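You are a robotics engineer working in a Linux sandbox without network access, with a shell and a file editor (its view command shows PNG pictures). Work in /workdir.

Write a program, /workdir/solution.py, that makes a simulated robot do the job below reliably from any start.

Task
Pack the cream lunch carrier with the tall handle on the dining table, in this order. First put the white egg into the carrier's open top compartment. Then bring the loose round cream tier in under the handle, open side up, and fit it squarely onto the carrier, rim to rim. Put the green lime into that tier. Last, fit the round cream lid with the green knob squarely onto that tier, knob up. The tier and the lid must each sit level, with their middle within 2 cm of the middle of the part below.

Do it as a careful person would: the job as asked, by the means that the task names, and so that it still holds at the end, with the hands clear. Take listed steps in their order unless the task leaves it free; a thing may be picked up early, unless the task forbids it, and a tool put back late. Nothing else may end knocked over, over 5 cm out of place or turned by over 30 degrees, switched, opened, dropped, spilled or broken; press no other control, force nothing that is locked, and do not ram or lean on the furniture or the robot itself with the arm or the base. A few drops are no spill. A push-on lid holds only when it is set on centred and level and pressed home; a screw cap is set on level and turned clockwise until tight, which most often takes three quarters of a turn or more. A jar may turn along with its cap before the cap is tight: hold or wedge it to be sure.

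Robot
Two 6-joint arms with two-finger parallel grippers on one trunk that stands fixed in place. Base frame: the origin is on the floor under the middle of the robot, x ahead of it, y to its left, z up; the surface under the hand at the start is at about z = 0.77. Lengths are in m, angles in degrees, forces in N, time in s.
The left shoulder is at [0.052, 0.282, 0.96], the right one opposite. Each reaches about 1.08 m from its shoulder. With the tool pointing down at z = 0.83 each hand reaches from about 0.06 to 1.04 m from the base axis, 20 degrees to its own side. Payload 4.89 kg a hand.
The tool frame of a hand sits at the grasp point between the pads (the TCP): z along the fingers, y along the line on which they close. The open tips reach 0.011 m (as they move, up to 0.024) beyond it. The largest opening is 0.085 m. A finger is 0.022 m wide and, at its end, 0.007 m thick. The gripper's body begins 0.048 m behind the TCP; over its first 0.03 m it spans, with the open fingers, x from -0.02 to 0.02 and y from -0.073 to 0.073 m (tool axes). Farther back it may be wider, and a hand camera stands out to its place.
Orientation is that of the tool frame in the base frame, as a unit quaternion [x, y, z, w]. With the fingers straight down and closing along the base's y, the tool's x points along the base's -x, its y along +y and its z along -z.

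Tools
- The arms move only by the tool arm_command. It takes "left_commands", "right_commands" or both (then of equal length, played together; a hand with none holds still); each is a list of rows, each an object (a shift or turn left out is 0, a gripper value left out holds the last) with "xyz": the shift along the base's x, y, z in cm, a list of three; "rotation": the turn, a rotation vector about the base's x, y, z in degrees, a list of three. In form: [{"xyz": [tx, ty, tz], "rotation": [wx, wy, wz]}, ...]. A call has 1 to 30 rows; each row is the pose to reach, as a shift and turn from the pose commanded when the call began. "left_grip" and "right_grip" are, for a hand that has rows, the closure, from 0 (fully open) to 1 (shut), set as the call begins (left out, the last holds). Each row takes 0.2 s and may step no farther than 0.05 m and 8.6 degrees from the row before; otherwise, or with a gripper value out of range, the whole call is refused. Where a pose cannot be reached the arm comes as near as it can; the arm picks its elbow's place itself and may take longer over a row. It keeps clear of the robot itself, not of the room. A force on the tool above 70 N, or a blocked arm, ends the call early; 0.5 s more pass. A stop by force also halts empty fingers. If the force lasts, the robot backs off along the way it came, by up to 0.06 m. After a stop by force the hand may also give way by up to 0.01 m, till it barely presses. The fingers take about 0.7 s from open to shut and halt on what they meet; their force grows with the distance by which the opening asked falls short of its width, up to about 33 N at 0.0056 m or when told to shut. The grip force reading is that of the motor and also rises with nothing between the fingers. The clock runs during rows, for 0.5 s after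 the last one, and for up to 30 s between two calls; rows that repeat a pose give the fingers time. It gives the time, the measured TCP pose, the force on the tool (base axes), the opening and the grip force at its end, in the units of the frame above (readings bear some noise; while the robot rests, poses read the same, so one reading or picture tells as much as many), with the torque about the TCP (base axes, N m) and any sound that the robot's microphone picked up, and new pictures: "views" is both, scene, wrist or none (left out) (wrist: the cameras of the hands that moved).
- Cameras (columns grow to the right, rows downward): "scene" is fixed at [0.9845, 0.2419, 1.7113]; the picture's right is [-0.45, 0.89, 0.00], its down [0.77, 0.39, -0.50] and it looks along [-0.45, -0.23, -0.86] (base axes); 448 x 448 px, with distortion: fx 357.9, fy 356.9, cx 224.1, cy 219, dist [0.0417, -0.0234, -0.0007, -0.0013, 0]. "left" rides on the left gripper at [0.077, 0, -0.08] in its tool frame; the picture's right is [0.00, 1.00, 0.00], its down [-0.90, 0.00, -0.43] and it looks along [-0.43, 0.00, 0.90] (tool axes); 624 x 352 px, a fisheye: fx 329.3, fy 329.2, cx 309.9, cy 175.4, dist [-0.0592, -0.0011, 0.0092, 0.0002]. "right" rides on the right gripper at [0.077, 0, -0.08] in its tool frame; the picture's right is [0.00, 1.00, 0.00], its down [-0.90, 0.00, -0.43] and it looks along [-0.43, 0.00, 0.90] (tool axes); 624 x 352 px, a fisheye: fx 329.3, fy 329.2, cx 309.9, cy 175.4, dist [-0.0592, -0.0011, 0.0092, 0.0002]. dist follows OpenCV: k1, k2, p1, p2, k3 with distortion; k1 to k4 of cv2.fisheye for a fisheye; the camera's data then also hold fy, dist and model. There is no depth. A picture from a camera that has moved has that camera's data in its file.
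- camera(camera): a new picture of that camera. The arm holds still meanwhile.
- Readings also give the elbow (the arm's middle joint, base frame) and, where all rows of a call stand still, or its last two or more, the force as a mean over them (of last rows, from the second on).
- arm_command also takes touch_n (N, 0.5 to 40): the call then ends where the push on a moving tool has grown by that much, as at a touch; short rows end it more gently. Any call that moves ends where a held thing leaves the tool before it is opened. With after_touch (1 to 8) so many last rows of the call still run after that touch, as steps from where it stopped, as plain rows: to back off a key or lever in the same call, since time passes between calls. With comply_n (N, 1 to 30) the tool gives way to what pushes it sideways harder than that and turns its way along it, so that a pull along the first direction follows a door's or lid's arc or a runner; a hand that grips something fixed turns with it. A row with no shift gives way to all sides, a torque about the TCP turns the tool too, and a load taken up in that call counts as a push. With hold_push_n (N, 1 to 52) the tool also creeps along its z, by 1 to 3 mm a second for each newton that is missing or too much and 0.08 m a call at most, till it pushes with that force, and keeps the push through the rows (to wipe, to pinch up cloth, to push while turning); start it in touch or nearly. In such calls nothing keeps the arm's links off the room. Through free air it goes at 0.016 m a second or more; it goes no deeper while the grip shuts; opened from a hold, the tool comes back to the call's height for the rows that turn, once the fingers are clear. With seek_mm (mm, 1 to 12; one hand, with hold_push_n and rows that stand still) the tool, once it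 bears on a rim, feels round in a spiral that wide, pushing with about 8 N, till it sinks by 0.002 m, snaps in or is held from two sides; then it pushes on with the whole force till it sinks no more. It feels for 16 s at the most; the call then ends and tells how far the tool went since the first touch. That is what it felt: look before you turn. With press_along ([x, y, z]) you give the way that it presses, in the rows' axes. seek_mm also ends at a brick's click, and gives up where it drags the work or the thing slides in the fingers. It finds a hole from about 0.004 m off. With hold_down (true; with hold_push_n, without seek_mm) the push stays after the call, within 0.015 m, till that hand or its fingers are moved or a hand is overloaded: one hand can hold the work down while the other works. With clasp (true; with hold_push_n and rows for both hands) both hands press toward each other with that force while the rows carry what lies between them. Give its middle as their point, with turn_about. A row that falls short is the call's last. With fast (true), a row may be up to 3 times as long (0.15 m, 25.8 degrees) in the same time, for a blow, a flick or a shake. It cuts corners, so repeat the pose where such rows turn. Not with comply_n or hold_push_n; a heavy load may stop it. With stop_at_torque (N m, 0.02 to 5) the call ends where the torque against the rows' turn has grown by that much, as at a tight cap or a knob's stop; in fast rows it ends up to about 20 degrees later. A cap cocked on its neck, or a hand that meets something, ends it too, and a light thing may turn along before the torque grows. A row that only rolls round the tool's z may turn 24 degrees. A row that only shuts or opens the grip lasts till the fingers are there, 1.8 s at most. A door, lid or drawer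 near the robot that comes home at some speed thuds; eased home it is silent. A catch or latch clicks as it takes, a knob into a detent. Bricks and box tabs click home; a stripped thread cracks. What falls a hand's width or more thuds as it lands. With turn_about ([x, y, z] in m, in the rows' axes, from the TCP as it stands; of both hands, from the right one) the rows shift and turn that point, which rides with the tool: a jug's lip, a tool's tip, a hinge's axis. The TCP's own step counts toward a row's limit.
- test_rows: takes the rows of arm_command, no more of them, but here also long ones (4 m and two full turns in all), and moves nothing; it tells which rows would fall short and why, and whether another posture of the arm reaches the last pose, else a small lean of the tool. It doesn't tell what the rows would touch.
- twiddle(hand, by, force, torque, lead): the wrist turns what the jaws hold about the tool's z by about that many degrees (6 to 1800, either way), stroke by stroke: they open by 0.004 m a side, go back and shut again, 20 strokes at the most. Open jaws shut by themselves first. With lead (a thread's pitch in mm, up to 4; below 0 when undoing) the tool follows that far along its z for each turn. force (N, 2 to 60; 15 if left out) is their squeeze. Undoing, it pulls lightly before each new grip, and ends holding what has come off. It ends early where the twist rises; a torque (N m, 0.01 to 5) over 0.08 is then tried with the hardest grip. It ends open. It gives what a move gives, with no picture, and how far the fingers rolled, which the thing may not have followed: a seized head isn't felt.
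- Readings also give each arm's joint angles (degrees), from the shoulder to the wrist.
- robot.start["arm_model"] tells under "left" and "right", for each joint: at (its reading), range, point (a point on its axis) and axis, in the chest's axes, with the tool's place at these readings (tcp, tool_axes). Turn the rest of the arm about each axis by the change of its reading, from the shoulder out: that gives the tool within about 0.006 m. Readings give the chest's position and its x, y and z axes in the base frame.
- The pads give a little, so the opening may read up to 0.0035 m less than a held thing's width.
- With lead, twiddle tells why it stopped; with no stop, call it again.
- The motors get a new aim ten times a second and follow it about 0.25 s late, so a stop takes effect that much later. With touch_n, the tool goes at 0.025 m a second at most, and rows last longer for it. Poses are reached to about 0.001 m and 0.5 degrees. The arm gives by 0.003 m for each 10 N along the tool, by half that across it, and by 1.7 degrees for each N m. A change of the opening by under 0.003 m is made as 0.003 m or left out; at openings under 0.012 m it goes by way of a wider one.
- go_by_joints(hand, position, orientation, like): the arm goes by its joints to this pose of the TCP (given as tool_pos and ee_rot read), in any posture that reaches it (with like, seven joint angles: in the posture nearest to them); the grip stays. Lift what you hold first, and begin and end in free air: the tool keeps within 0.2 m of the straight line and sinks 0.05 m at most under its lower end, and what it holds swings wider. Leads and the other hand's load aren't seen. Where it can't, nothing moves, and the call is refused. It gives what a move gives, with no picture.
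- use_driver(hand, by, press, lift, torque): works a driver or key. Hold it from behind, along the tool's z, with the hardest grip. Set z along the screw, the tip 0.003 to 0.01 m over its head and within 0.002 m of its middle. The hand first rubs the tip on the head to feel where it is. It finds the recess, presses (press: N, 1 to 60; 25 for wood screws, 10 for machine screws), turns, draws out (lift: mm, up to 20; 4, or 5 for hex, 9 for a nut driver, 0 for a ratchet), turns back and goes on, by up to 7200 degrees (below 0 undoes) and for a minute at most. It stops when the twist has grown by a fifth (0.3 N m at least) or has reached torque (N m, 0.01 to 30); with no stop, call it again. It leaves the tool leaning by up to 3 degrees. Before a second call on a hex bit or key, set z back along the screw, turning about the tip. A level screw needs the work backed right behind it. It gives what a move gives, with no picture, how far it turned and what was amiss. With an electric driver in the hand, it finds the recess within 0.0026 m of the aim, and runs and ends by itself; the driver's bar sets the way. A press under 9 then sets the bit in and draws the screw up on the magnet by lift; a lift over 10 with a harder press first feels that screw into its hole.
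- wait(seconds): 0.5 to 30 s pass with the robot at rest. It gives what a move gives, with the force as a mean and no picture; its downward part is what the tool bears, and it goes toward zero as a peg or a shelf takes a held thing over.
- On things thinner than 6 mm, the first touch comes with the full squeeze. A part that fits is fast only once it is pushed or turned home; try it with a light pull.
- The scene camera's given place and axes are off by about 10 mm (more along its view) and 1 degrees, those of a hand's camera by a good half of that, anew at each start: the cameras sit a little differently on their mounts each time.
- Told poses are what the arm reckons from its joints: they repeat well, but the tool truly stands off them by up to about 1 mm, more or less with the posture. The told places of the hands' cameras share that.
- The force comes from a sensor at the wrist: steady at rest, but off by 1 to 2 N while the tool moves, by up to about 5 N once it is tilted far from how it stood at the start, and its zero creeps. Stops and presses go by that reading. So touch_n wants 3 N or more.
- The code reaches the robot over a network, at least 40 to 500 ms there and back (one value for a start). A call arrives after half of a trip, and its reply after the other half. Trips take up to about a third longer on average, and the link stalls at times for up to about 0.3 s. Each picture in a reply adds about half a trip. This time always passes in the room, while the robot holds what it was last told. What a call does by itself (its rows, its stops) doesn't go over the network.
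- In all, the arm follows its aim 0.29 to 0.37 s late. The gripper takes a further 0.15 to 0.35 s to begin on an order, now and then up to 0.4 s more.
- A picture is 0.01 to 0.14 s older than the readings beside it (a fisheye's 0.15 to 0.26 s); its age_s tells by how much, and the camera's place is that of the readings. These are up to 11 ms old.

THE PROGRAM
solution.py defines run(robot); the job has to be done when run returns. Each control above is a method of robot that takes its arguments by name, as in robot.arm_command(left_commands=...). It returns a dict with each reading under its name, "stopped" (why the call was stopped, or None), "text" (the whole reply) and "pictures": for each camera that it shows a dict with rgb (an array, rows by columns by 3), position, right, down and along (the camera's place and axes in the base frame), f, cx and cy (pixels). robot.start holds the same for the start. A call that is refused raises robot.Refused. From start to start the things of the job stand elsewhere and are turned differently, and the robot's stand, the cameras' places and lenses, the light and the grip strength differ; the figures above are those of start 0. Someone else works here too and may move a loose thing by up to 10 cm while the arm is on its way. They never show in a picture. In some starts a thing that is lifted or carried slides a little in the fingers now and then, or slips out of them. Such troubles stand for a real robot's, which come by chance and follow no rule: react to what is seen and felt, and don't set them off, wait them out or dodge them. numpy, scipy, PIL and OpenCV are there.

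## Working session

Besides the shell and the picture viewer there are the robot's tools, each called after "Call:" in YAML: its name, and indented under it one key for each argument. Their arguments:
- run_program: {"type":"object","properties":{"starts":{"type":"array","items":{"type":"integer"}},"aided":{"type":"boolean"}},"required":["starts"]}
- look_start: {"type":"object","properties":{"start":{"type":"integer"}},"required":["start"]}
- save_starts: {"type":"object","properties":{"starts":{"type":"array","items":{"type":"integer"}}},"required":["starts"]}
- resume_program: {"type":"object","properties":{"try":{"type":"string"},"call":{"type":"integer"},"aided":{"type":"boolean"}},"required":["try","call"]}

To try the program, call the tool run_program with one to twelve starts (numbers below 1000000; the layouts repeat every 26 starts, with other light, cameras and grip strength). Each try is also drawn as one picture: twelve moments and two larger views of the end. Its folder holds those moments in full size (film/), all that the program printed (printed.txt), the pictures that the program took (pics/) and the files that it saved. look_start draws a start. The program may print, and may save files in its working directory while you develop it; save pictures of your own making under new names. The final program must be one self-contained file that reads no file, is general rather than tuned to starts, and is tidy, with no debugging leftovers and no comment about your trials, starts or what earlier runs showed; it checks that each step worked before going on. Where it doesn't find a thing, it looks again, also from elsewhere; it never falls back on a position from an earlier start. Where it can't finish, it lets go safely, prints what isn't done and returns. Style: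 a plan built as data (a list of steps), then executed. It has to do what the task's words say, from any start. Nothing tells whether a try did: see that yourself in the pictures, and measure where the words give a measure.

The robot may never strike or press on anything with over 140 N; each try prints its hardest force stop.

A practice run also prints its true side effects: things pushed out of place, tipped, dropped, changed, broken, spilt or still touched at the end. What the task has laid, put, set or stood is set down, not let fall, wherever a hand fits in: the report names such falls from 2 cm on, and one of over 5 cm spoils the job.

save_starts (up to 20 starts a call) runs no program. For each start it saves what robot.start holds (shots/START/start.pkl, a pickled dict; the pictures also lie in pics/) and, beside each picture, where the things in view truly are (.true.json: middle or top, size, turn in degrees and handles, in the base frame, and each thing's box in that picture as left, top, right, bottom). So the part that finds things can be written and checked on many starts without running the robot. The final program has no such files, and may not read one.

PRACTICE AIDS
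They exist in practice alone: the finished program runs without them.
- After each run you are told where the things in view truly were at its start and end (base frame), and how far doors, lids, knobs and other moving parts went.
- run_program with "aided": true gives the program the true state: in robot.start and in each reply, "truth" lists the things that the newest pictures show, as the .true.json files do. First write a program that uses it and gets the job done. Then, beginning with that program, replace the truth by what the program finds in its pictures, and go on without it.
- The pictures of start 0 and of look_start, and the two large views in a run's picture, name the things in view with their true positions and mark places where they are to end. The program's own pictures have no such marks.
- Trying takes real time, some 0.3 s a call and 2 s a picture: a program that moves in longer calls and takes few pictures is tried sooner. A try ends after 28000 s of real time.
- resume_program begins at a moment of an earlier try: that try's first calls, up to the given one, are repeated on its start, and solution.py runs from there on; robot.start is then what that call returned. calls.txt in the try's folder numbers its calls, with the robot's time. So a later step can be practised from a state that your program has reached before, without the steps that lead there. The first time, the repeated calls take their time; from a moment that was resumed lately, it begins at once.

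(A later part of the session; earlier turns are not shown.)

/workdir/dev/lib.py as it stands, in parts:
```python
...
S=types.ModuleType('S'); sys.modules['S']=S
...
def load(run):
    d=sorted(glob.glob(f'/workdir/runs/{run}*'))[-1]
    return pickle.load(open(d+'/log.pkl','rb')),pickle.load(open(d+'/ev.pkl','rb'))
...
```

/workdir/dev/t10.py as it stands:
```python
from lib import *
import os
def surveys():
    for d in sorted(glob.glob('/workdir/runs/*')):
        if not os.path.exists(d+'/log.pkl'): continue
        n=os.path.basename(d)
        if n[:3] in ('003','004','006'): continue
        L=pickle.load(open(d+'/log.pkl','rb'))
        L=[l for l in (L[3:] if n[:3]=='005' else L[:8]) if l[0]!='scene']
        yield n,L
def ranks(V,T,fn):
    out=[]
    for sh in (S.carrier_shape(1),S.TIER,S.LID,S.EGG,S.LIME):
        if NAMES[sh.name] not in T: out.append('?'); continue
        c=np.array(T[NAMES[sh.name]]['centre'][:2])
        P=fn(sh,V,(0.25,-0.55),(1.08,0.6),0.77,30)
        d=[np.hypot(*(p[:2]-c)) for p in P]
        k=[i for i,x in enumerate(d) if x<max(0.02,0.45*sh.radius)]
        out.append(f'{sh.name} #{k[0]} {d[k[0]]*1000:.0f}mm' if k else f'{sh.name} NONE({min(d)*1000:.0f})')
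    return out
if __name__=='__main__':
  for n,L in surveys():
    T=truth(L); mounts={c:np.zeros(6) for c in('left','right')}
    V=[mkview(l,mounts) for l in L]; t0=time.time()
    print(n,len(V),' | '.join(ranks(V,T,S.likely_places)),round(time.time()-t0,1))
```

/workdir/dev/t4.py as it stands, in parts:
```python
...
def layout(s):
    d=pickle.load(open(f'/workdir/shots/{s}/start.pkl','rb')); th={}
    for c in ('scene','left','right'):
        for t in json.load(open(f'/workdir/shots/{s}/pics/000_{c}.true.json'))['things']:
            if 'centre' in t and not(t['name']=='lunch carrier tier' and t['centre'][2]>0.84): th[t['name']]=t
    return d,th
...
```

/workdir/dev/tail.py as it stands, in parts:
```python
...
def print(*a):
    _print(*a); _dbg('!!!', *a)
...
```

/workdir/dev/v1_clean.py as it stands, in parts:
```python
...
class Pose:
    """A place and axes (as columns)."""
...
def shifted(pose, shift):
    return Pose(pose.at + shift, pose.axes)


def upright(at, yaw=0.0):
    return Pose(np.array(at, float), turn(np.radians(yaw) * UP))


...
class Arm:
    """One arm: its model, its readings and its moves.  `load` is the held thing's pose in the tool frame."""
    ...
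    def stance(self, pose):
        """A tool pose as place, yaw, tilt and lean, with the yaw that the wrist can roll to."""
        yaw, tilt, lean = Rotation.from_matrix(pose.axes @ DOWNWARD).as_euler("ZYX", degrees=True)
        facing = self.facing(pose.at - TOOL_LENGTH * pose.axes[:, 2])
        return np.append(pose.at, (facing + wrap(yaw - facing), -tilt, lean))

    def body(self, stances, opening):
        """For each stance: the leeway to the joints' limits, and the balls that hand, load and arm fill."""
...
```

Call:
run_program:
  starts: [208,209,210,211,212,213,214,215,216,217,218,219]

```text
start 208: the program ran to its end; ended at 332 s after 121 calls; force stops 0; side effects: none; picture: runs/012_start208/film.png
truly, at the start (base frame, m): duck egg middle [0.628, 0.033, 0.79], turned -130.0 degrees; lunch carrier tier top [0.71, -0.27, 0.829], turned 180.0 degrees; lunch carrier tier middle [0.409, 0.361, 0.799], turned 43.0 degrees; lunch carrier tier middle [0.71, -0.27, 0.848], turned 180.0 degrees; lime middle [0.382, -0.1, 0.789], turned 168.0 degrees; lunch carrier tier top [0.409, 0.361, 0.78], turned 43.0 degrees; lunch carrier lid middle [0.757, 0.22, 0.792], turned -108.0 degrees; lunch carrier middle [0.71, -0.27, 0.903], turned 180.0 degrees; peanuts jar lid middle [0.38, 0.05, 0.854], turned 180.0 degrees; peanuts jar middle [0.38, 0.05, 0.814], turned 180.0 degrees; ice flask lid middle [0.875, -0.08, 0.943], turned 180.0 degrees; toothpick pot lid middle [0.385, 0.52, 0.857], turned 180.0 degrees; ice flask middle [0.875, -0.085, 0.845], turned 180.0 degrees; toothpick pot middle [0.385, 0.52, 0.808], turned 180.0 degrees
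truly, at the end (base frame, m): lunch carrier tier middle [0.71, -0.27, 0.902], turned -1.0 degrees; lunch carrier tier middle [0.71, -0.27, 0.848], turned 180.0 degrees; lunch carrier lid middle [0.711, -0.27, 0.949], turned -50.0 degrees; toothpick pot lid middle [0.385, 0.52, 0.857], turned 180.0 degrees; toothpick pot middle [0.385, 0.52, 0.808], turned 180.0 degrees; knotted prawn cracker bag middle [0.525, 0.63, 0.812], turned -160.0 degrees

start 209: the program ran to its end; ended at 444 s after 151 calls; force stops 0; side effects: none; picture: runs/012_start209/film.png
truly, at the start (base frame, m): duck egg middle [0.753, -0.072, 0.79], turned 174.0 degrees; lunch carrier tier top [0.76, -0.22, 0.829], turned 180.0 degrees; lunch carrier tier middle [0.486, 0.269, 0.799], turned -24.0 degrees; lunch carrier tier middle [0.76, -0.22, 0.848], turned 180.0 degrees; lime middle [0.432, 0.002, 0.789], turned -136.0 degrees; lunch carrier tier top [0.486, 0.269, 0.78], turned -24.0 degrees; lunch carrier lid middle [0.888, 0.187, 0.792], turned -176.0 degrees; peanuts jar lid middle [0.43, 0.1, 0.854], turned 180.0 degrees; peanuts jar middle [0.43, 0.1, 0.814], turned 180.0 degrees; lunch carrier middle [0.76, -0.22, 0.903], turned 180.0 degrees; toothpick pot lid middle [0.435, 0.57, 0.857], turned 180.0 degrees; toothpick pot middle [0.435, 0.57, 0.808], turned 180.0 degrees
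truly, at the end (base frame, m): lunch carrier tier middle [0.76, -0.22, 0.902], turned -79.0 degrees; lunch carrier tier middle [0.76, -0.22, 0.848], turned 180.0 degrees; lunch carrier lid middle [0.761, -0.219, 0.949], turned -82.0 degrees; toothpick pot middle [0.435, 0.57, 0.808], turned 180.0 degrees
Trying again to fit the lid onto that tier: stopped in row 5 (right hand): the held thing left the tool.

start 210: the program ran to its end; ended at 344 s after 119 calls; force stops 0; side effects: none; picture: runs/012_start210/film.png
truly, at the start (base frame, m): duck egg middle [0.691, -0.103, 0.79], turned 127.0 degrees; lunch carrier tier top [0.71, -0.27, 0.829], turned -180.0 degrees; lunch carrier tier middle [0.402, 0.316, 0.799], turned -38.0 degrees; lunch carrier tier middle [0.71, -0.27, 0.848], turned -180.0 degrees; lime middle [0.453, -0.163, 0.789], turned -146.0 degrees; lunch carrier tier top [0.402, 0.316, 0.78], turned -38.0 degrees; lunch carrier lid middle [0.815, 0.195, 0.792], turned -71.0 degrees; lunch carrier middle [0.71, -0.27, 0.903], turned 180.0 degrees; knotted rice cake bag middle [0.79, 0.54, 0.826], turned -160.0 degrees; ice flask lid middle [0.875, -0.08, 0.943], turned -180.0 degrees; toothpick pot lid middle [0.385, 0.52, 0.857], turned -180.0 degrees; knotted prawn cracker bag middle [0.525, 0.63, 0.812], turned -160.0 degrees; toothpick pot middle [0.385, 0.52, 0.808], turned -180.0 degrees
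truly, at the end (base frame, m): lunch carrier tier middle [0.709, -0.27, 0.902], turned -78.0 degrees; lunch carrier tier middle [0.71, -0.27, 0.848], turned -180.0 degrees; lunch carrier lid middle [0.709, -0.27, 0.949], turned -12.0 degrees; toothpick pot lid middle [0.385, 0.52, 0.857], turned -180.0 degrees; toothpick pot middle [0.385, 0.52, 0.808], turned -180.0 degrees; knotted prawn cracker bag middle [0.525, 0.63, 0.812], turned -160.0 degrees

start 211: the program ran to its end; ended at 327 s after 119 calls; force stops 0; side effects: none; picture: runs/012_start211/film.png
truly, at the start (base frame, m): duck egg middle [0.672, 0.039, 0.79], turned -101.0 degrees; lunch carrier tier top [0.71, -0.27, 0.829], turned 180.0 degrees; lunch carrier tier middle [0.364, 0.223, 0.799], turned 51.0 degrees; lunch carrier tier middle [0.71, -0.27, 0.848], turned 180.0 degrees; lime middle [0.483, 0.067, 0.789], turned 29.0 degrees; lunch carrier tier top [0.364, 0.223, 0.78], turned 51.0 degrees; lunch carrier lid middle [0.823, 0.199, 0.792], turned 26.0 degrees; lunch carrier middle [0.71, -0.27, 0.903], turned 180.0 degrees; peanuts jar lid middle [0.38, 0.05, 0.854], turned 180.0 degrees; ice flask lid middle [0.875, -0.08, 0.943], turned 180.0 degrees; peanuts jar middle [0.38, 0.05, 0.814], turned 180.0 degrees; ice flask middle [0.875, -0.085, 0.845], turned 180.0 degrees; toothpick pot lid middle [0.385, 0.52, 0.857], turned 180.0 degrees; knotted rice cake bag middle [0.79, 0.54, 0.826], turned -160.0 degrees
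truly, at the end (base frame, m): lunch carrier tier middle [0.71, -0.27, 0.902], turned -37.0 degrees; lunch carrier tier middle [0.71, -0.27, 0.848], turned 180.0 degrees; lunch carrier lid middle [0.71, -0.27, 0.949], turned 86.0 degrees; toothpick pot lid middle [0.385, 0.52, 0.857], turned 180.0 degrees; toothpick pot middle [0.385, 0.52, 0.808], turned 180.0 degrees; knotted prawn cracker bag middle [0.525, 0.63, 0.812], turned -160.0 degrees

start 212: the program ran to its end; ended at 342 s after 120 calls; force stops 0; side effects: none; picture: runs/012_start212/film.png
truly, at the start (base frame, m): duck egg middle [0.727, 0.109, 0.79], turned -1.0 degrees; lunch carrier tier top [0.76, -0.22, 0.829], turned -180.0 degrees; lunch carrier tier middle [0.423, 0.356, 0.799], turned 166.0 degrees; lunch carrier tier middle [0.76, -0.22, 0.848], turned -180.0 degrees; lime middle [0.604, 0.036, 0.789], turned -87.0 degrees; lunch carrier tier top [0.423, 0.356, 0.78], turned 166.0 degrees; lunch carrier lid middle [0.727, 0.296, 0.792], turned -33.0 degrees; peanuts jar lid middle [0.43, 0.1, 0.854], turned 180.0 degrees; lunch carrier middle [0.76, -0.22, 0.903], turned 180.0 degrees; toothpick pot lid middle [0.435, 0.57, 0.857], turned -180.0 degrees; peanuts jar middle [0.43, 0.1, 0.814], turned -180.0 degrees; ice flask lid middle [0.925, -0.03, 0.943], turned -180.0 degrees; toothpick pot middle [0.435, 0.57, 0.808], turned -180.0 degrees
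truly, at the end (base frame, m): lunch carrier tier middle [0.76, -0.22, 0.902], turned 113.0 degrees; lunch carrier tier middle [0.76, -0.22, 0.848], turned -180.0 degrees; lunch carrier lid middle [0.76, -0.22, 0.949], turned -5.0 degrees; toothpick pot lid middle [0.435, 0.57, 0.857], turned -180.0 degrees; toothpick pot middle [0.435, 0.57, 0.808], turned -180.0 degrees

start 213: the program ran to its end; ended at 313 s after 126 calls; force stops 0; side effects: none; picture: runs/012_start213/film.png
truly, at the start (base frame, m): duck egg middle [0.603, 0.055, 0.79], turned 16.0 degrees; lunch carrier tier top [0.71, -0.22, 0.829], turned 180.0 degrees; lunch carrier tier middle [0.431, 0.413, 0.799], turned -136.0 degrees; lunch carrier tier middle [0.71, -0.22, 0.848], turned 180.0 degrees; lime middle [0.604, -0.098, 0.789], turned 143.0 degrees; lunch carrier tier top [0.431, 0.413, 0.78], turned -136.0 degrees; lunch carrier lid middle [0.834, 0.198, 0.792], turned 178.0 degrees; lunch carrier middle [0.71, -0.22, 0.903], turned 180.0 degrees; ice flask lid middle [0.875, -0.03, 0.943], turned 180.0 degrees; ice flask middle [0.875, -0.035, 0.845], turned 180.0 degrees; peanuts jar lid middle [0.38, 0.1, 0.854], turned 180.0 degrees; toothpick pot lid middle [0.385, 0.57, 0.857], turned 180.0 degrees; peanuts jar middle [0.38, 0.1, 0.814], turned 180.0 degrees; knotted rice cake bag middle [0.79, 0.59, 0.826], turned -160.0 degrees; toothpick pot middle [0.385, 0.57, 0.808], turned 180.0 degrees; knotted prawn cracker bag middle [0.525, 0.68, 0.812], turned -160.0 degrees
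truly, at the end (base frame, m): lunch carrier tier middle [0.71, -0.22, 0.902], turned -170.0 degrees; lunch carrier tier middle [0.71, -0.22, 0.848], turned 180.0 degrees; lunch carrier lid middle [0.71, -0.22, 0.949], turned -108.0 degrees; toothpick pot lid middle [0.385, 0.57, 0.857], turned 180.0 degrees; toothpick pot middle [0.385, 0.57, 0.808], turned 180.0 degrees
Trying again to fit the loose tier onto the carrier: the tier has moved.
Trying again to fit the loose tier onto the carrier: the tier has moved.

start 214: the program ran to its end; ended at 1032 s after 404 calls; force stops 0; side effects: lunch carrier lid on the floor; lunch carrier lid was dropped, not set down; picture: runs/012_start214/film.png
truly, at the start (base frame, m): duck egg middle [0.666, -0.134, 0.79], turned -178.0 degrees; lunch carrier tier top [0.71, -0.27, 0.829], turned 180.0 degrees; lunch carrier tier middle [0.419, 0.246, 0.799], turned -116.0 degrees; lunch carrier tier middle [0.71, -0.27, 0.848], turned 180.0 degrees; lime middle [0.539, 0.022, 0.789], turned -115.0 degrees; lunch carrier tier top [0.419, 0.246, 0.78], turned -116.0 degrees; lunch carrier lid middle [0.749, 0.218, 0.792], turned -161.0 degrees; lunch carrier middle [0.71, -0.27, 0.903], turned 180.0 degrees; peanuts jar lid middle [0.38, 0.05, 0.854], turned 180.0 degrees; knotted rice cake bag middle [0.79, 0.54, 0.826], turned -160.0 degrees; toothpick pot lid middle [0.385, 0.52, 0.857], turned 180.0 degrees; peanuts jar middle [0.38, 0.05, 0.814], turned 180.0 degrees; ice flask lid middle [0.875, -0.08, 0.943], turned 180.0 degrees
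truly, at the end (base frame, m): lunch carrier tier middle [0.709, -0.269, 0.902], turned -162.0 degrees; lunch carrier tier middle [0.71, -0.27, 0.848], turned 180.0 degrees; lime middle [0.71, -0.274, 0.902], turned -56.0 degrees; lunch carrier tier top [0.709, -0.269, 0.883], turned -162.0 degrees; toothpick pot lid middle [0.385, 0.52, 0.857], turned 180.0 degrees; toothpick pot middle [0.385, 0.52, 0.808], turned 180.0 degrees; knotted prawn cracker bag middle [0.525, 0.63, 0.812], turned -160.0 degrees
Trying again to fit the lid onto that tier: stopped in row 7 (right hand): the held thing left the tool.
Trying again to fit the lid onto that tier: stopped in row 20 (right hand): the held thing left the tool.
Not done: fit the lid onto that tier.

start 215: the program ran to its end; ended at 305 s after 119 calls; force stops 0; side effects: none; picture: runs/012_start215/film.png
truly, at the start (base frame, m): duck egg middle [0.693, 0.012, 0.79], turned 104.0 degrees; lunch carrier tier top [0.71, -0.27, 0.829], turned 180.0 degrees; lunch carrier tier middle [0.483, 0.352, 0.799], turned 80.0 degrees; lunch carrier tier middle [0.71, -0.27, 0.848], turned 180.0 degrees; lime middle [0.509, -0.221, 0.789], turned -95.0 degrees; lunch carrier tier top [0.483, 0.352, 0.78], turned 80.0 degrees; lunch carrier lid middle [0.733, 0.227, 0.792], turned 38.0 degrees; peanuts jar lid middle [0.38, 0.05, 0.854], turned 180.0 degrees; lunch carrier middle [0.71, -0.27, 0.903], turned 180.0 degrees; peanuts jar middle [0.38, 0.05, 0.814], turned 180.0 degrees; ice flask lid middle [0.875, -0.08, 0.943], turned 180.0 degrees; toothpick pot lid middle [0.385, 0.52, 0.857], turned 180.0 degrees; ice flask middle [0.875, -0.085, 0.845], turned 180.0 degrees; toothpick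 pot middle [0.385, 0.52, 0.808], turned 180.0 degrees
truly, at the end (base frame, m): lunch carrier tier middle [0.71, -0.269, 0.902], turned 45.0 degrees; lunch carrier tier middle [0.71, -0.27, 0.848], turned 180.0 degrees; lunch carrier lid middle [0.709, -0.269, 0.949], turned 97.0 degrees; toothpick pot lid middle [0.385, 0.52, 0.857], turned 180.0 degrees; toothpick pot middle [0.385, 0.52, 0.808], turned 180.0 degrees; knotted prawn cracker bag middle [0.525, 0.63, 0.812], turned -160.0 degrees

start 216: the program ran to its end; ended at 310 s after 118 calls; force stops 0; side effects: none; picture: runs/012_start216/film.png
truly, at the start (base frame, m): duck egg middle [0.575, -0.134, 0.79], turned -140.0 degrees; lunch carrier tier top [0.76, -0.32, 0.829], turned 180.0 degrees; lunch carrier tier middle [0.439, 0.241, 0.799], turned -39.0 degrees; lunch carrier tier middle [0.76, -0.32, 0.848], turned 180.0 degrees; lime middle [0.441, -0.289, 0.789], turned 49.0 degrees; lunch carrier tier top [0.439, 0.241, 0.78], turned -39.0 degrees; lunch carrier lid middle [0.763, 0.149, 0.792], turned -173.0 degrees; lunch carrier middle [0.76, -0.32, 0.903], turned 180.0 degrees; peanuts jar lid middle [0.43, 0.0, 0.854], turned 180.0 degrees; peanuts jar middle [0.43, 0.0, 0.814], turned 180.0 degrees; ice flask lid middle [0.925, -0.13, 0.943], turned 180.0 degrees; toothpick pot lid middle [0.435, 0.47, 0.857], turned 180.0 degrees
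truly, at the end (base frame, m): lunch carrier tier middle [0.761, -0.32, 0.902], turned -79.0 degrees; lunch carrier tier middle [0.76, -0.32, 0.848], turned 180.0 degrees; lunch carrier lid middle [0.761, -0.32, 0.949], turned -129.0 degrees; toothpick pot lid middle [0.435, 0.47, 0.857], turned 180.0 degrees; toothpick pot middle [0.435, 0.47, 0.808], turned 180.0 degrees

start 217: the program ran to its end; ended at 302 s after 118 calls; force stops 0; side effects: none; picture: runs/012_start217/film.png
truly, at the start (base frame, m): duck egg middle [0.644, -0.1, 0.79], turned 32.0 degrees; lunch carrier tier top [0.76, -0.32, 0.829], turned 180.0 degrees; lunch carrier tier middle [0.664, 0.196, 0.799], turned -141.0 degrees; lunch carrier tier middle [0.76, -0.32, 0.848], turned 180.0 degrees; lime middle [0.484, -0.288, 0.789], turned -68.0 degrees; lunch carrier tier top [0.664, 0.196, 0.78], turned -141.0 degrees; lunch carrier lid middle [0.874, 0.046, 0.792], turned 86.0 degrees; lunch carrier middle [0.76, -0.32, 0.903], turned 180.0 degrees; peanuts jar lid middle [0.43, 0.0, 0.854], turned 180.0 degrees; peanuts jar middle [0.43, 0.0, 0.814], turned 180.0 degrees; toothpick pot lid middle [0.435, 0.47, 0.857], turned 180.0 degrees; toothpick pot middle [0.435, 0.47, 0.808], turned 180.0 degrees; ice flask lid middle [0.925, -0.13, 0.943], turned 180.0 degrees
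truly, at the end (base frame, m): lunch carrier tier middle [0.761, -0.319, 0.902], turned 180.0 degrees; lunch carrier tier middle [0.76, -0.32, 0.848], turned 180.0 degrees; lunch carrier lid middle [0.761, -0.319, 0.949], turned 176.0 degrees; toothpick pot lid middle [0.435, 0.47, 0.857], turned 180.0 degrees; toothpick pot middle [0.435, 0.47, 0.808], turned 180.0 degrees

start 218: the program ran to its end; ended at 306 s after 118 calls; force stops 0; side effects: none; picture: runs/012_start218/film.png
truly, at the start (base frame, m): duck egg middle [0.597, 0.011, 0.79], turned 99.0 degrees; lunch carrier tier top [0.71, -0.22, 0.829], turned 180.0 degrees; lunch carrier tier middle [0.391, 0.261, 0.799], turned -17.0 degrees; lunch carrier tier middle [0.71, -0.22, 0.848], turned 180.0 degrees; lime middle [0.508, -0.052, 0.789], turned -144.0 degrees; lunch carrier tier top [0.391, 0.261, 0.78], turned -17.0 degrees; lunch carrier lid middle [0.698, 0.19, 0.792], turned 16.0 degrees; lunch carrier middle [0.71, -0.22, 0.903], turned 180.0 degrees; peanuts jar lid middle [0.38, 0.1, 0.854], turned 180.0 degrees; knotted rice cake bag middle [0.79, 0.59, 0.826], turned -160.0 degrees; ice flask lid middle [0.875, -0.03, 0.943], turned 180.0 degrees; peanuts jar middle [0.38, 0.1, 0.814], turned 180.0 degrees; toothpick pot lid middle [0.385, 0.57, 0.857], turned 180.0 degrees; ice flask middle [0.875, -0.035, 0.845], turned 180.0 degrees; toothpick pot middle [0.385, 0.57, 0.808], turned 180.0 degrees
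truly, at the end (base frame, m): lunch carrier tier middle [0.709, -0.219, 0.902], turned -98.0 degrees; lunch carrier tier middle [0.71, -0.22, 0.848], turned 180.0 degrees; lunch carrier lid middle [0.709, -0.219, 0.949], turned 61.0 degrees; toothpick pot lid middle [0.385, 0.57, 0.857], turned 180.0 degrees; toothpick pot middle [0.385, 0.57, 0.808], turned 180.0 degrees

start 219: the program ran to its end; ended at 504 s after 165 calls; force stops 0; side effects: none; picture: runs/012_start219/film.png
truly, at the start (base frame, m): duck egg middle [0.737, -0.053, 0.79], turned 63.0 degrees; lunch carrier tier top [0.71, -0.22, 0.829], turned 180.0 degrees; lunch carrier tier middle [0.419, 0.298, 0.799], turned 33.0 degrees; lunch carrier tier middle [0.71, -0.22, 0.848], turned 180.0 degrees; lime middle [0.491, -0.029, 0.789], turned 58.0 degrees; lunch carrier tier top [0.419, 0.298, 0.78], turned 33.0 degrees; lunch carrier lid middle [0.831, 0.169, 0.792], turned -147.0 degrees; lunch carrier middle [0.71, -0.22, 0.903], turned 180.0 degrees; peanuts jar lid middle [0.38, 0.1, 0.854], turned 180.0 degrees; peanuts jar middle [0.38, 0.1, 0.814], turned 180.0 degrees; ice flask lid middle [0.875, -0.03, 0.943], turned 180.0 degrees; toothpick pot lid middle [0.385, 0.57, 0.857], turned 180.0 degrees; ice flask middle [0.875, -0.035, 0.845], turned 180.0 degrees; toothpick pot middle [0.385, 0.57, 0.808], turned 180.0 degrees
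truly, at the end (base frame, m): lunch carrier tier middle [0.709, -0.22, 0.902], turned -2.0 degrees; lunch carrier tier middle [0.71, -0.22, 0.848], turned 180.0 degrees; lunch carrier lid middle [0.709, -0.22, 0.949], turned -42.0 degrees; toothpick pot lid middle [0.385, 0.57, 0.857], turned 180.0 degrees; toothpick pot middle [0.385, 0.57, 0.808], turned 180.0 degrees
Trying again to fit the lid onto that tier: stopped in row 6 (right hand): the held thing left the tool.
```

View /workdir/runs/012_start214/film.png

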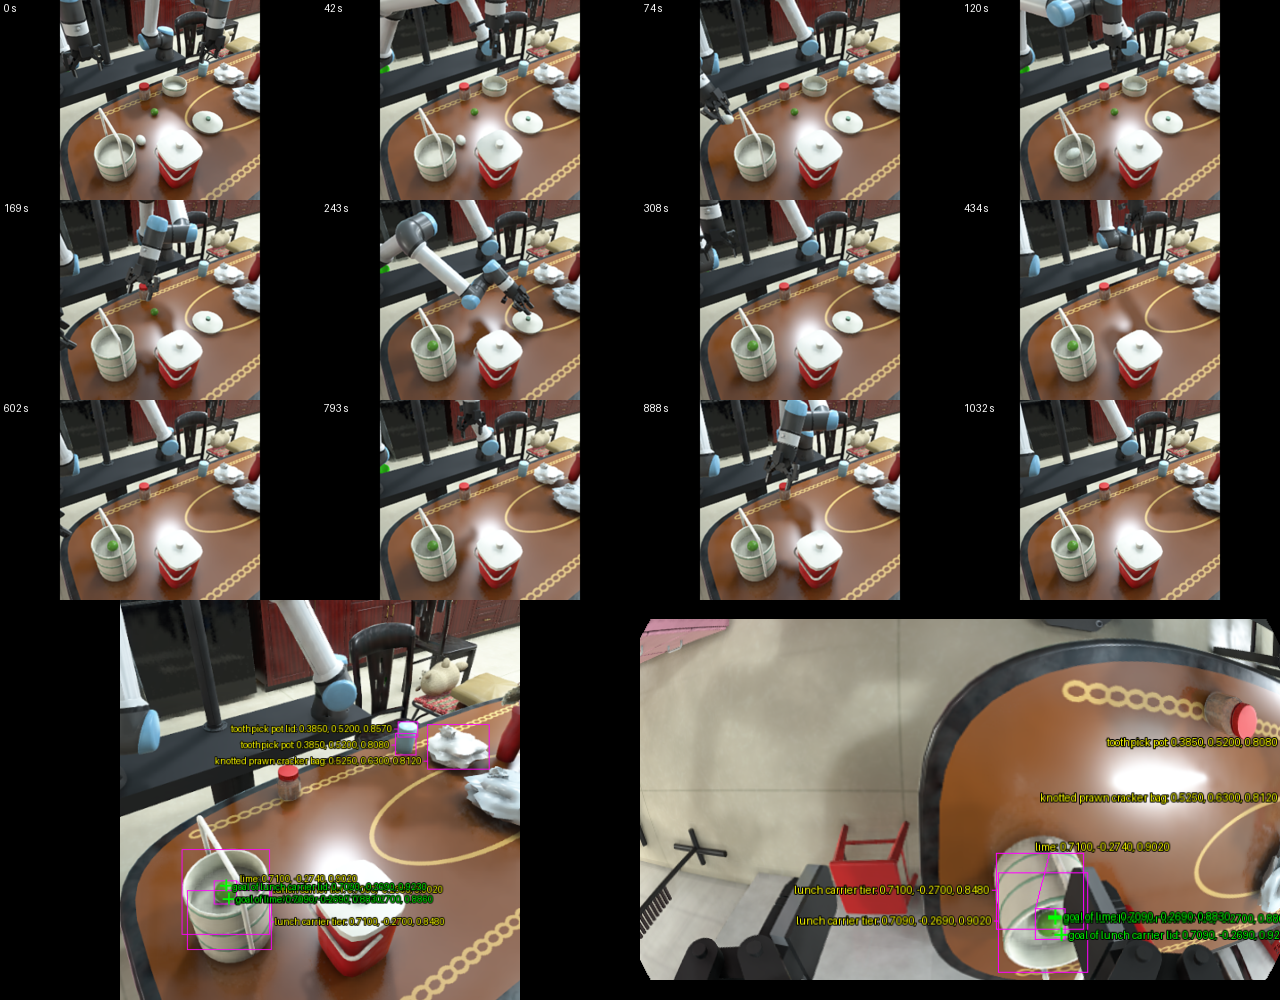

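```bash
cd /workdir/runs && ls 012_start214 012_start214/pics | head -60; for s in 209 214 219; do echo == $s; grep -n -B12 -A2 "left the tool" 012_start$s/calls.txt | cut -c1-220; done
```

```text
012_start214:
calls.txt
film
film.png
pics
printed.txt
solution.py

012_start214/pics:
000_left.json
000_left.png
000_right.json
000_right.png
000_scene.json
000_scene.png
006_left.json
006_left.png
010_left.json
010_left.png
013_left.json
013_left.png
017_right.json
017_right.png
021_right.json
021_right.png
025_right.json
025_right.png
027_right.json
027_right.png
030_right.json
030_right.png
034_right.json
034_right.png
045_left.json
045_left.png
046_right.json
046_right.png
057_left.json
057_left.png
058_right.json
058_right.png
066_right.json
066_right.png
071_right.json
071_right.png
078_left.json
078_left.png
079_right.json
079_right.png
090_left.json
090_left.png
091_right.json
091_right.png
097_right.json
097_right.png
107_left.json
107_left.png
108_right.json
108_right.png
118_left.json
== 209
== 214
== 219
```

```bash
cd /workdir/runs && sed -n 92,160p 012_start214/calls.txt | cut -c1-260
```

```text
92 228.3 s camera
93 232.1 s arm_command
94 235.6 s arm_command
95 237.3 s arm_command
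96 242.9 s arm_command
97 242.9 s camera
98 246.3 s arm_command
99 248.0 s arm_command
100 249.9 s arm_command
101 251.0 s arm_command
102 254.8 s arm_command
103 258.5 s arm_command
104 263.6 s arm_command
105 263.7 s camera
106 269.1 s arm_command
107 269.1 s camera
108 273.9 s arm_command
109 274.0 s camera
110 277.3 s arm_command
111 280.7 s arm_command
112 280.7 s camera
113 284.7 s arm_command
114 288.2 s arm_command
115 290.3 s arm_command
116 290.4 s camera
117 293.8 s arm_command
118 293.8 s camera
119 298.6 s arm_command
120 298.7 s camera
121 303.7 s arm_command
122 303.7 s camera
123 308.1 s arm_command
124 308.2 s camera
125 312.2 s arm_command
126 315.6 s arm_command
127 318.7 s arm_command
128 318.8 s camera
129 322.1 s arm_command
130 323.8 s arm_command
131 326.0 s arm_command
132 326.0 s camera
133 331.0 s arm_command
134 335.3 s arm_command
135 336.4 s arm_command
136 341.7 s arm_command
137 347.1 s arm_command
138 347.1 s camera
139 350.5 s arm_command
140 353.6 s arm_command
141 353.7 s camera
142 358.1 s arm_command
143 358.1 s camera
144 361.5 s arm_command
145 365.8 s arm_command
146 367.9 s arm_command
147 368.0 s camera
148 372.0 s arm_command
149 375.7 s arm_command
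150 375.8 s camera
151 379.3 s arm_command
152 382.7 s arm_command
153 382.7 s camera
154 386.3 s arm_command
155 386.4 s camera
156 389.7 s arm_command
157 389.8 s camera
158 396.7 s arm_command
159 400.3 s arm_command
160 403.8 s arm_command
```

```bash
cd /workdir/runs && for s in 209 219; do echo == $s; sed -n 92,112p 012_start$s/calls.txt | cut -c1-200; done; cd ../dev; python3 t18.py 007 | cut -c1-700
```

```text
== 209
92 269.9 s camera
93 274.3 s arm_command
94 278.0 s arm_command
95 280.1 s arm_command
96 285.7 s arm_command
97 286.1 s camera
98 290.3 s arm_command
99 292.4 s arm_command
100 294.9 s arm_command
101 295.4 s camera
102 298.0 s arm_command
103 299.6 s arm_command
104 303.3 s arm_command
105 307.0 s arm_command
106 312.6 s arm_command
107 313.0 s camera
108 319.0 s arm_command
109 319.4 s camera
110 324.8 s arm_command
111 325.2 s camera
112 329.2 s arm_command
== 219
92 283.6 s arm_command
93 287.1 s arm_command
94 291.1 s arm_command
95 294.9 s arm_command
96 295.4 s camera
97 296.2 s camera
98 300.9 s arm_command
99 305.1 s arm_command
100 309.0 s arm_command
101 311.0 s arm_command
102 315.4 s arm_command
103 317.6 s arm_command
104 321.0 s arm_command
105 321.5 s camera
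106 322.3 s camera
107 326.7 s arm_command
108 330.5 s arm_command
109 332.7 s arm_command
110 338.6 s arm_command
111 339.1 s camera
112 343.0 s arm_command
007_start0 []
007_start11 []
007_start22 []
008_start1 []
008_start11 ['duck egg at [ 0.  1. 15.]', 'lunch carrier lid slid [-1.  0.  2.] tilt 2']
008_start2 []
008_start3 ['lunch carrier tier slid [0. 0. 9.] tilt 1']
008_start4 []
008_start5 []
008_start6 ['duck egg at [-1. -1. 16.]']
008_start7 []
009_start1 ['duck egg at [-2.  1. 17.]', 'lunch carrier lid slid [ 2. -1.  3.] tilt 0']
009_start10 []
009_start12 ['duck egg at [ 1. -1. 15.]']
009_start13 ['lime at [-1. -1. 17.]']
009_start14 []
009_start15 ['lunch carrier tier slid [ 4. -1.  1.] tilt 1']
009_start16 []
009_start4 []
009_start5 []
009_start7 []
009_start8 []
009_start9 ['lunch carrier tier moved [37. 40.] at pic 14 t130.3']
010_start17 ['duck egg moved [-15.  -1.] at pic 10 t108.1', 'duck egg at [-1. -0. 16.]', 'lunch carrier tier slid [-1. -2.  1.] tilt 0', 'lime moved [-10.  14.] at pic 52 t459.6']
010_start18 ['duck egg moved [  1. -18.] at pic 10 t112.3', 'lunch carrier tier slid [-0. -1.  9.] tilt 2']
010_start19 ['duck egg moved [-14.   4.] at pic 10 t105.8', 'lunch carrier lid moved [ 8. -4.] at pic 22 t207.7']
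010_start20 ['duck egg moved [-4.  1.] at pic 10 t116.1', 'duck egg at [ 1.  0. 15.]', 'lunch carrier tier moved [ 50. -27.] at pic 16 t172.2', 'lime moved [23. -4.] at pic 30 t329.0']
011_start18 ['duck egg at [ 1. -1. 16.]', 'lunch carrier tier slid [7. 1. 0.] tilt 0', 'lunch carrier tier slid [-6. -1. -1.] tilt 0', 'lunch carrier moved [ 4. -1.] at pic 23 t252.6', 'lunch carrier lid slid [ 3. -1.  3.] tilt 1', 'lunch carrier lid slid [-5.  1. -3.] tilt 0', 'lunch carrier lid slid [ 5. -0.  7.] tilt 0']
011_start21 ['lunch carrier tier slid [-10.  -3.  11.] tilt 2', 'lunch carrier tier slid [11. -1. -4.] tilt 0', 'lunch carrier lid slid [6. 0. 5.] tilt 1', 'lunch carrier lid slid [-3.  1. -0.] tilt 0']
011_start23 ['lunch carrier tier moved [-32. -76.] at pic 13 t140.1', 'lunch carrier tier slid [-9. -1.  0.] tilt 0']
011_start24 ['lunch carrier tier slid [ 2. -1. -0.] tilt 0', 'lunch carrier tier slid [-8. -0. -0.] tilt 0']
011_start25 ['lunch carrier tier slid [-15.  -0.  -0.] tilt 0', 'lunch carrier tier slid [ 3. -1. -1.] tilt 0', 'lunch carrier lid slid [-2. -0.  3.] tilt 0']
011_start43 ['lunch carrier tier slid [-0.  0.  4.] tilt 0', 'lunch carrier tier slid [ 0.  0. -4.] tilt 1', 'lunch carrier lid moved [-3. -7.] at pic 33 t371.3', 'lunch carrier lid slid [-5.  0. -5.] tilt 0', 'lunch carrier lid slid [4. 0. 4.] tilt 1', 'lunch carrier lid slid [-4.  0. -3.] tilt 0', 'lunch carrier lid slid [4. 0. 4.] tilt 1', 'lunch carrier lid slid [-5. -0. -3.] tilt 0', 'lunch carrier lid slid [ 2. -0.  1.] tilt 0']
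```

```bash
cd /workdir/dev && cat dry.py && python3 - <<'E'
import json,glob
for f in sorted(glob.glob('/workdir/shots/0/**/*scene*.true.json',recursive=True))[:1]:
    d=json.load(open(f))
    for t in (d if isinstance(d,list) else d.get('things',d)):
        print(t)
E
```

```text
from t4 import *
class Fake:
    class Refused(Exception): pass
    def __init__(s,d):
        s.start=dict(d); s.r={k:v for k,v in d.items() if k.startswith(('left_','right_'))}; s.rows=0; s.job=None; s.log=[]
    def arm_command(s,touch_n=None,**k):
        stop=None
        for side in ('left','right'):
            rows=k.get(side+'_commands')
            if not rows: continue
            assert len(rows)<=30
            P=np.array([r['xyz'] for r in rows])/100; Rv=np.array([r.get('rotation',[0,0,0]) for r in rows],float)
            assert np.linalg.norm(np.diff(np.vstack([[0,0,0],P]),axis=0),axis=1).max()<=0.05
            RR=Rot.from_rotvec(np.vstack([[0,0,0],Rv]),degrees=True); assert np.degrees((RR[1:]*RR[:-1].inv()).magnitude()).max()<=8.6,'turn'
            s.rows+=len(rows); arm=getattr(s.job,side); p0=arm.pose
            for p,r in zip(P,RR[1:]):
                pose=S.Pose(p0.at+p,r.as_matrix()@p0.axes)
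                if touch_n and arm.held:
                    foot=pose(arm.load.at); fl=0.77
                    if S.apart(foot,s.job.top.at)<0.02: fl=s.job.top.at[2]+s.job.to_do[0].rest
                    if foot[2]<fl: stop='as much as was asked'; break
            s.r[side+'_tool_pos']=pose.at.tolist(); s.r[side+'_ee_rot']=Rot.from_matrix(pose.axes).as_quat().tolist()
            g=k.get(side+'_grip')
            if g is not None:
                assert 0<=g<=1
                w=(1-g)*0.085; st=s.job.to_do[0] if s.job.to_do else None
                shut=st and (w<=st.close_to+1e-6 or st.shape.name=='egg' and abs(w-0.053)<1e-6)
                s.r[side+'_grip_width']={'egg':0.041,'lime':0.038,'tier':0.006,'lid':0.0235}[st.shape.name] if shut else w
                s.r[side+'_grasp_force']=12 if shut else 0
        return {**s.r,'stopped':stop}
class DJob(S.Job):
    def study(s,views):
        sc=scene_of(s.th); s.scene.distances=sc.distances; s.scene.area=sc.area
        for k,t in sc.things.items():
            if k not in s.things and (k=='carrier' or k in [x.shape.name for x in s.to_do]): s.things[k]=S.Sighting(t.shape,t.pose,[],S.STANDING)
        s.top=S.upright(s.things['carrier'].pose.at+(s.tiers*S.TIER_PITCH-S.TIER_FOOT)*S.UP)
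    def see_again(s,name,views,shape=None):
        if shape: s.things[name].shape=shape
        return True
    def see_top(s,*a): return s.top
    def see_load(s,*a): pass
    def see_in_carrier(s,step):
        s.right.set_opening(S.FULL_OPENING)
        s.go(s.right, S.looking_at(s.top.at + (step.rest + 0.02) * S.UP, s.scene.handle_yaw - 90,40 if step.stacks else 60, 0.30))
        s.watch_carrier(); return S.upright(s.seat(step).at) if s.placed is step else None
    placed=None
    def let_go(s,step): super().let_go(step); s.placed=step
    def set_down(s,arm,step):
        super().set_down(arm,step); s.notes.append(f'relay {step.shape.name} by {arm.side} to {s.things[step.shape.name].pose.at[:2].round(2)}')
class V:
    def without(s,*a): return s
S.Arm.look=lambda s:V()
def dry(d,th,tag):
    F=Fake(d); J=DJob(F); F.job=J; J.th=th; J.notes=[]; t0=time.time()
    S.print=lambda *a:J.notes.append(a[0][a[0].find(':')+2:])
    for st in S.PLAN:
        if not J.carry_out(st): break
    J.finish(); del S.print
    n=[x for i,x in enumerate(J.notes) if x not in J.notes[:i]]
    print(tag,'OK' if not J.to_do else 'FAIL',F.rows,round(time.time()-t0),n,flush=True)
def shaken(th,rng,names):
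    th={k:dict(v) for k,v in th.items()}
    for n in names:
        for _ in range(200):
            sc=scene_of(th); me=sc.things.pop(n) 
            a=rng.uniform(0,360); p=me.pose.at+rng.uniform(0.04,0.10)*S.heading(a)
            from scipy import ndimage
            if sc.clearance(np.array([[[p[0],p[1],0.78,me.shape.radius]]]))[0]>0.015 and (ndimage.distance_transform_edt(sc.area)*S.CELL)[S.cells_of(p)]>me.shape.radius:
                th[NAMES[n]]['centre']=[p[0],p[1],0]; th[NAMES[n]]['yaw']+=rng.uniform(-40,40)*(n=='egg'); break
    return th
if __name__=='__main__':
  seed=int(sys.argv[1]); sel=[int(a) for a in sys.argv[2:]] or range(26)
  for s in sel:
    d,th=layout(s)
    miss=[n for n in NAMES.values() if n not in th]
    if miss:
        for k in (s+26,):
            try: th={**layout(k)[1],**th}
            except FileNotFoundError: pass
        miss=[n for n in NAMES.values() if n not in th]
        if miss: print(s,'missing',miss); continue
    if seed: th=shaken(th,np.random.default_rng(seed*100+s),['egg','tier','lime','lid'])
    dry(d,th,f'{s} '+' '.join(f"{k[:3]}{np.round(th[v]['centre'][:2],2)}" for k,v in NAMES.items() if k in('tier','lid')))
{'name': 'duck egg', 'centre': [0.628, 0.033, 0.79], 'size': [0.058, 0.042, 0.039], 'yaw': -130.0, 'tilt': 0, 'foot_top_z': [0.77, 0.809], 'box': [206, 247, 222, 265]}
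{'name': 'lunch carrier tier', 'top': [0.71, -0.27, 0.829], 'size': [0.109, 0.109], 'yaw': 180.0}
{'name': 'lunch carrier tier', 'centre': [0.409, 0.361, 0.799], 'size': [0.156, 0.156, 0.059], 'yaw': 43.0, 'tilt': 0, 'foot_top_z': [0.77, 0.829], 'box': [321, 210, 382, 267]}
{'name': 'lunch carrier tier', 'centre': [0.71, -0.27, 0.848], 'size': [0.156, 0.156, 0.059], 'yaw': 180.0, 'tilt': 0, 'foot_top_z': [0.819, 0.878], 'box': [69, 198, 133, 258]}
{'name': 'lime', 'centre': [0.382, -0.1, 0.789], 'size': [0.043, 0.043, 0.038], 'yaw': 168.0, 'tilt': 0, 'foot_top_z': [0.77, 0.808], 'box': [205, 172, 218, 185]}
{'name': 'lunch carrier tier', 'top': [0.409, 0.361, 0.78], 'size': [0.109, 0.109], 'yaw': 43.0}
{'name': 'lunch carrier lid', 'centre': [0.757, 0.22, 0.792], 'size': [0.158, 0.158, 0.045], 'yaw': -108.0, 'tilt': 0, 'foot_top_z': [0.77, 0.815], 'box': [226, 297, 287, 361]}
{'name': 'lunch carrier', 'centre': [0.71, -0.27, 0.903], 'size': [0.193, 0.156, 0.267], 'yaw': 180.0, 'tilt': 0, 'foot_top_z': [0.77, 1.037], 'box': [52, 163, 137, 265]}
{'name': 'ice flask lid', 'centre': [0.875, -0.08, 0.943], 'size': [0.142, 0.142, 0.045], 'yaw': 180.0, 'tilt': 0, 'foot_top_z': [0.92, 0.965], 'box': [78, 266, 155, 338]}
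{'name': 'peanuts jar lid', 'centre': [0.38, 0.05, 0.854], 'size': [0.06, 0.059, 0.015], 'yaw': 180.0, 'tilt': 0, 'foot_top_z': [0.846, 0.861], 'box': [246, 172, 267, 191]}
{'name': 'toothpick pot lid', 'centre': [0.385, 0.52, 0.857], 'size': [0.066, 0.066, 0.037], 'yaw': 180.0, 'tilt': 0, 'foot_top_z': [0.839, 0.876], 'box': [403, 231, 433, 258]}
{'name': 'ice flask', 'centre': [0.875, -0.085, 0.845], 'size': [0.16, 0.144, 0.15], 'yaw': 180.0, 'tilt': 0, 'foot_top_z': [0.77, 0.92], 'box': [80, 294, 161, 347]}
{'name': 'peanuts jar', 'centre': [0.38, 0.05, 0.814], 'size': [0.07, 0.07, 0.088], 'yaw': 180.0, 'tilt': 0, 'foot_top_z': [0.77, 0.858], 'box': [243, 183, 267, 206]}
{'name': 'toothpick pot', 'centre': [0.385, 0.52, 0.808], 'size': [0.064, 0.064, 0.075], 'yaw': 180.0, 'tilt': 0, 'foot_top_z': [0.77, 0.845], 'box': [393, 241, 423, 267]}
```

```bash
cd /workdir/dev && cat t12.py t19.py ed.py
```

```text
from t10 import *
for n,L in surveys():
    if len(sys.argv)>1 and not any(a in n for a in sys.argv[1:]): continue
    T=truth(L); d=pickle.load(open('/workdir/shots/0/start.pkl','rb'))
    class R: start=d
    J=S.Job(R); mounts={'left':J.left.mount,'right':J.right.mount}
    V=[mkview(l,mounts) for l in L]; t0=time.time()
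    try: J.study(V)
    except S.Setback as e: print(n,e); continue
    print(n,' | '.join(f"{k} {np.round((t.pose.at[:2]-T[NAMES[k]]['centre'][:2])*1000,1)} {S.merit(t):.2f}" for k,t in J.things.items() if NAMES[k] in T),round(J.scene.handle_yaw,1),round(time.time()-t0,1),flush=True)
from t4 import *
d,th=layout(0); sc=scene_of(th); R=S.Arm(None,d,'right'); c=sc.things['carrier'].pose.at
for k in list(sc.things):
    if k!='carrier': del sc.things[k]
def al(p,way): return [S.shifted(p,np.array([0,-o,u])) for o,u in way]
def gap(poses,w):
    st=S.rows_through([R.stance(p) for p in poses],0.002); b=R.body(st,w)[1][:,S.PAD_BALLS:]
    return round(1000*sc.clearance(b,'carrier').min(),1)
for st,tiers,w in zip(S.PLAN,(1,1,2,2),(0.042,0.006,0.040,0.0235)):
    seat=S.upright(c+(tiers*S.TIER_PITCH-S.TIER_FOOT+st.rest)*S.UP,st.side); home=seat@st.hold
    for name,sh in (('nominal',(0,0,0)),('y+5',(0,0.005,0)),('y+12',(0,0.012,0)),('z+9',(0,0,0.009)),('z+18',(0,0,0.018)),('x+10',(0.01,0,0))):
        h=S.shifted(home,np.array(sh)); print(st.shape.name,name,'in',gap(al(h,st.way_in)+[h],w),'out',gap([h]+al(h,st.way_out),st.open_to),end=' | ')
    print()
def sub(p,*pairs):
    p=p if '/' in p or p=='tail.py' else '/workdir/dev/parts/'+p
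    s=open(p).read()
    for a,b in pairs:
        assert s.count(a)==1,(p,s.count(a),a)
        s=s.replace(a,b)
    open(p,'w').write(s)
```

```bash
cd /workdir/dev && cat t4.py t10.py | cut -c1-220; cat > t22.py <<'E'
from t4 import *
M=np.diag([1,-1,1.])
seen=set()
for s in range(26):
    d,th=layout(s)
    if 'lunch carrier' not in th: continue
    c=np.array(th['lunch carrier']['centre'][:2]+[0.77]); key=tuple(c.round(2))
    if key in seen: continue
    seen.add(key); L=S.Arm(None,d,'left'); R=S.Arm(None,d,'right'); out=[]
    for st,tiers,w in zip(S.PLAN,(1,1,2,2),(0.042,0.006,0.040,0.0235)):
        r=[]
        for arm,sg in ((R,1),(L,-1)):
            hold=st.hold if sg>0 else S.Pose(M@st.hold.at,M@st.hold.axes@M)
            home=S.upright(c+(tiers*S.TIER_PITCH-S.TIER_FOOT+st.rest)*S.UP,st.side*sg)@hold
            ps=[home]+[S.shifted(home,np.array([0,-o*sg,u])) for o,u in st.way_in+st.way_out]
            r.append(round(1000*arm.body(np.array([arm.stance(p) for p in ps]),w)[0].min()))
        out.append(f'{st.shape.name} R{r[0]} L{r[1]}')
    print(s,key,L.base.round(3),out)
E
python3 t22.py
```

```text
from lib import *
import json
def layout(s):
    d=pickle.load(open(f'/workdir/shots/{s}/start.pkl','rb')); th={}
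    for c in ('scene','left','right'):
        for t in json.load(open(f'/workdir/shots/{s}/pics/000_{c}.true.json'))['things']:
            if 'centre' in t and not(t['name']=='lunch carrier tier' and t['centre'][2]>0.84): th[t['name']]=t
    return d,th
class Th:
    def __init__(s,shape,at,yaw=0): s.shape=shape; s.pose=S.upright([at[0],at[1],0.77],yaw)
def scene_of(th):
    sc=S.Scene(); c=np.array(th['lunch carrier']['centre'])
    h=np.zeros((len(S.GRID_X),len(S.GRID_Y))); X,Y=np.meshgrid(S.GRID_X,S.GRID_Y,indexing='ij')
    h[(abs(X-c[0]-0.18)<0.10)&(abs(Y-c[1]-0.185)<0.085)]=0.23
    h[np.hypot(X-c[0]+0.33,Y-c[1]-0.32)<0.04]=0.13
    h[np.hypot(X-c[0]+0.325,Y-c[1]-0.79)<0.045]=0.16
    h[np.hypot(X-c[0]+0.185,Y-c[1]-0.90)<0.11]=0.2
    h[np.hypot(X-c[0]-0.08,Y-c[1]-0.83)<0.135]=0.2
    sc.set_map(h); sc.area=((X-c[0]+0.015)/0.39)**2+(np.minimum(Y-c[1]-0.25,0)/0.44)**2<1
    sc.things['carrier']=Th(S.carrier_shape(1),c)
    for sh in (S.EGG,S.LIME,S.TIER,S.LID):
        t=th.get(NAMES[sh.name])
        if t: sc.things[sh.name]=Th(sh,t['centre'],t['yaw'] if sh is S.EGG else 0)
    return sc
if __name__=='__main__':
  for s in range(26):
    d,th=layout(s)
    if 'lunch carrier' not in th: print(s,'no carrier'); continue
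    sc=scene_of(th); R=S.Arm(None,d,'right'); Lf=S.Arm(None,d,'left'); out=[]
    t0=time.time()
    for n,G in (('egg',S.EGG_GRIPS),('tier',S.TIER_GRIPS),('lime',S.LIME_GRIPS),('lid',S.LID_GRIPS)):
        if n not in sc.things: out.append(n+' ?'); continue
        t=sc.things[n]; arm=R; g=S.choose_grip(sc,R,t,[g for g in G if g.packs])
        if g is None: arm=Lf; g=S.choose_grip(sc,Lf,t,G)
        if g is None: out.append(n+' NONE')
        else:
            st=arm.stance(t.pose@g.pose); out.append(f"{n} {'R' if arm is R else 'LEFT'} {st[3:].round().astype(int)} o{g.opening*1000:.0f} gap{S.gaps(sc,arm,[st],g.opening,n)[0]*1000:.0f}")
        del sc.things[n]
    print(s,' | '.join(out),round(time.time()-t0,1))
from lib import *
import os
def surveys():
    for d in sorted(glob.glob('/workdir/runs/*')):
        if not os.path.exists(d+'/log.pkl'): continue
        n=os.path.basename(d)
        if n[:3] in ('003','004','006'): continue
        L=pickle.load(open(d+'/log.pkl','rb'))
        L=[l for l in (L[3:] if n[:3]=='005' else L[:8]) if l[0]!='scene']
        yield n,L
def ranks(V,T,fn):
    out=[]
    for sh in (S.carrier_shape(1),S.TIER,S.LID,S.EGG,S.LIME):
        if NAMES[sh.name] not in T: out.append('?'); continue
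        c=np.array(T[NAMES[sh.name]]['centre'][:2])
        P=fn(sh,V,(0.25,-0.55),(1.08,0.6),0.77,30)
        d=[np.hypot(*(p[:2]-c)) for p in P]
        k=[i for i,x in enumerate(d) if x<max(0.02,0.45*sh.radius)]
        out.append(f'{sh.name} #{k[0]} {d[k[0]]*1000:.0f}mm' if k else f'{sh.name} NONE({min(d)*1000:.0f})')
    return out
if __name__=='__main__':
  for n,L in surveys():
    T=truth(L); mounts={c:np.zeros(6) for c in('left','right')}
    V=[mkview(l,mounts) for l in L]; t0=time.time()
    print(n,len(V),' | '.join(ranks(V,T,S.likely_places)),round(time.time()-t0,1))
0 (np.float64(0.71), np.float64(-0.27), np.float64(0.77)) [0.06 0.42 0.96] ['egg R95 L51', 'tier R150 L0', 'lime R91 L48', 'lid R55 L57']
1 (np.float64(0.76), np.float64(-0.22), np.float64(0.77)) [0.06 0.42 0.96] ['egg R94 L44', 'tier R150 L-5', 'lime R90 L41', 'lid R52 L54']
5 (np.float64(0.71), np.float64(-0.22), np.float64(0.77)) [0.06 0.42 0.96] ['egg R94 L84', 'tier R150 L33', 'lime R90 L80', 'lid R53 L55']
8 (np.float64(0.76), np.float64(-0.32), np.float64(0.77)) [0.06 0.42 0.96] ['egg R95 L-20', 'tier R150 L-69', 'lime R92 L-22', 'lid R57 L12']
12 (np.float64(0.76), np.float64(-0.27), np.float64(0.77)) [0.06 0.42 0.96] ['egg R95 L13', 'tier R150 L-36', 'lime R91 L10', 'lid R54 L43']
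```

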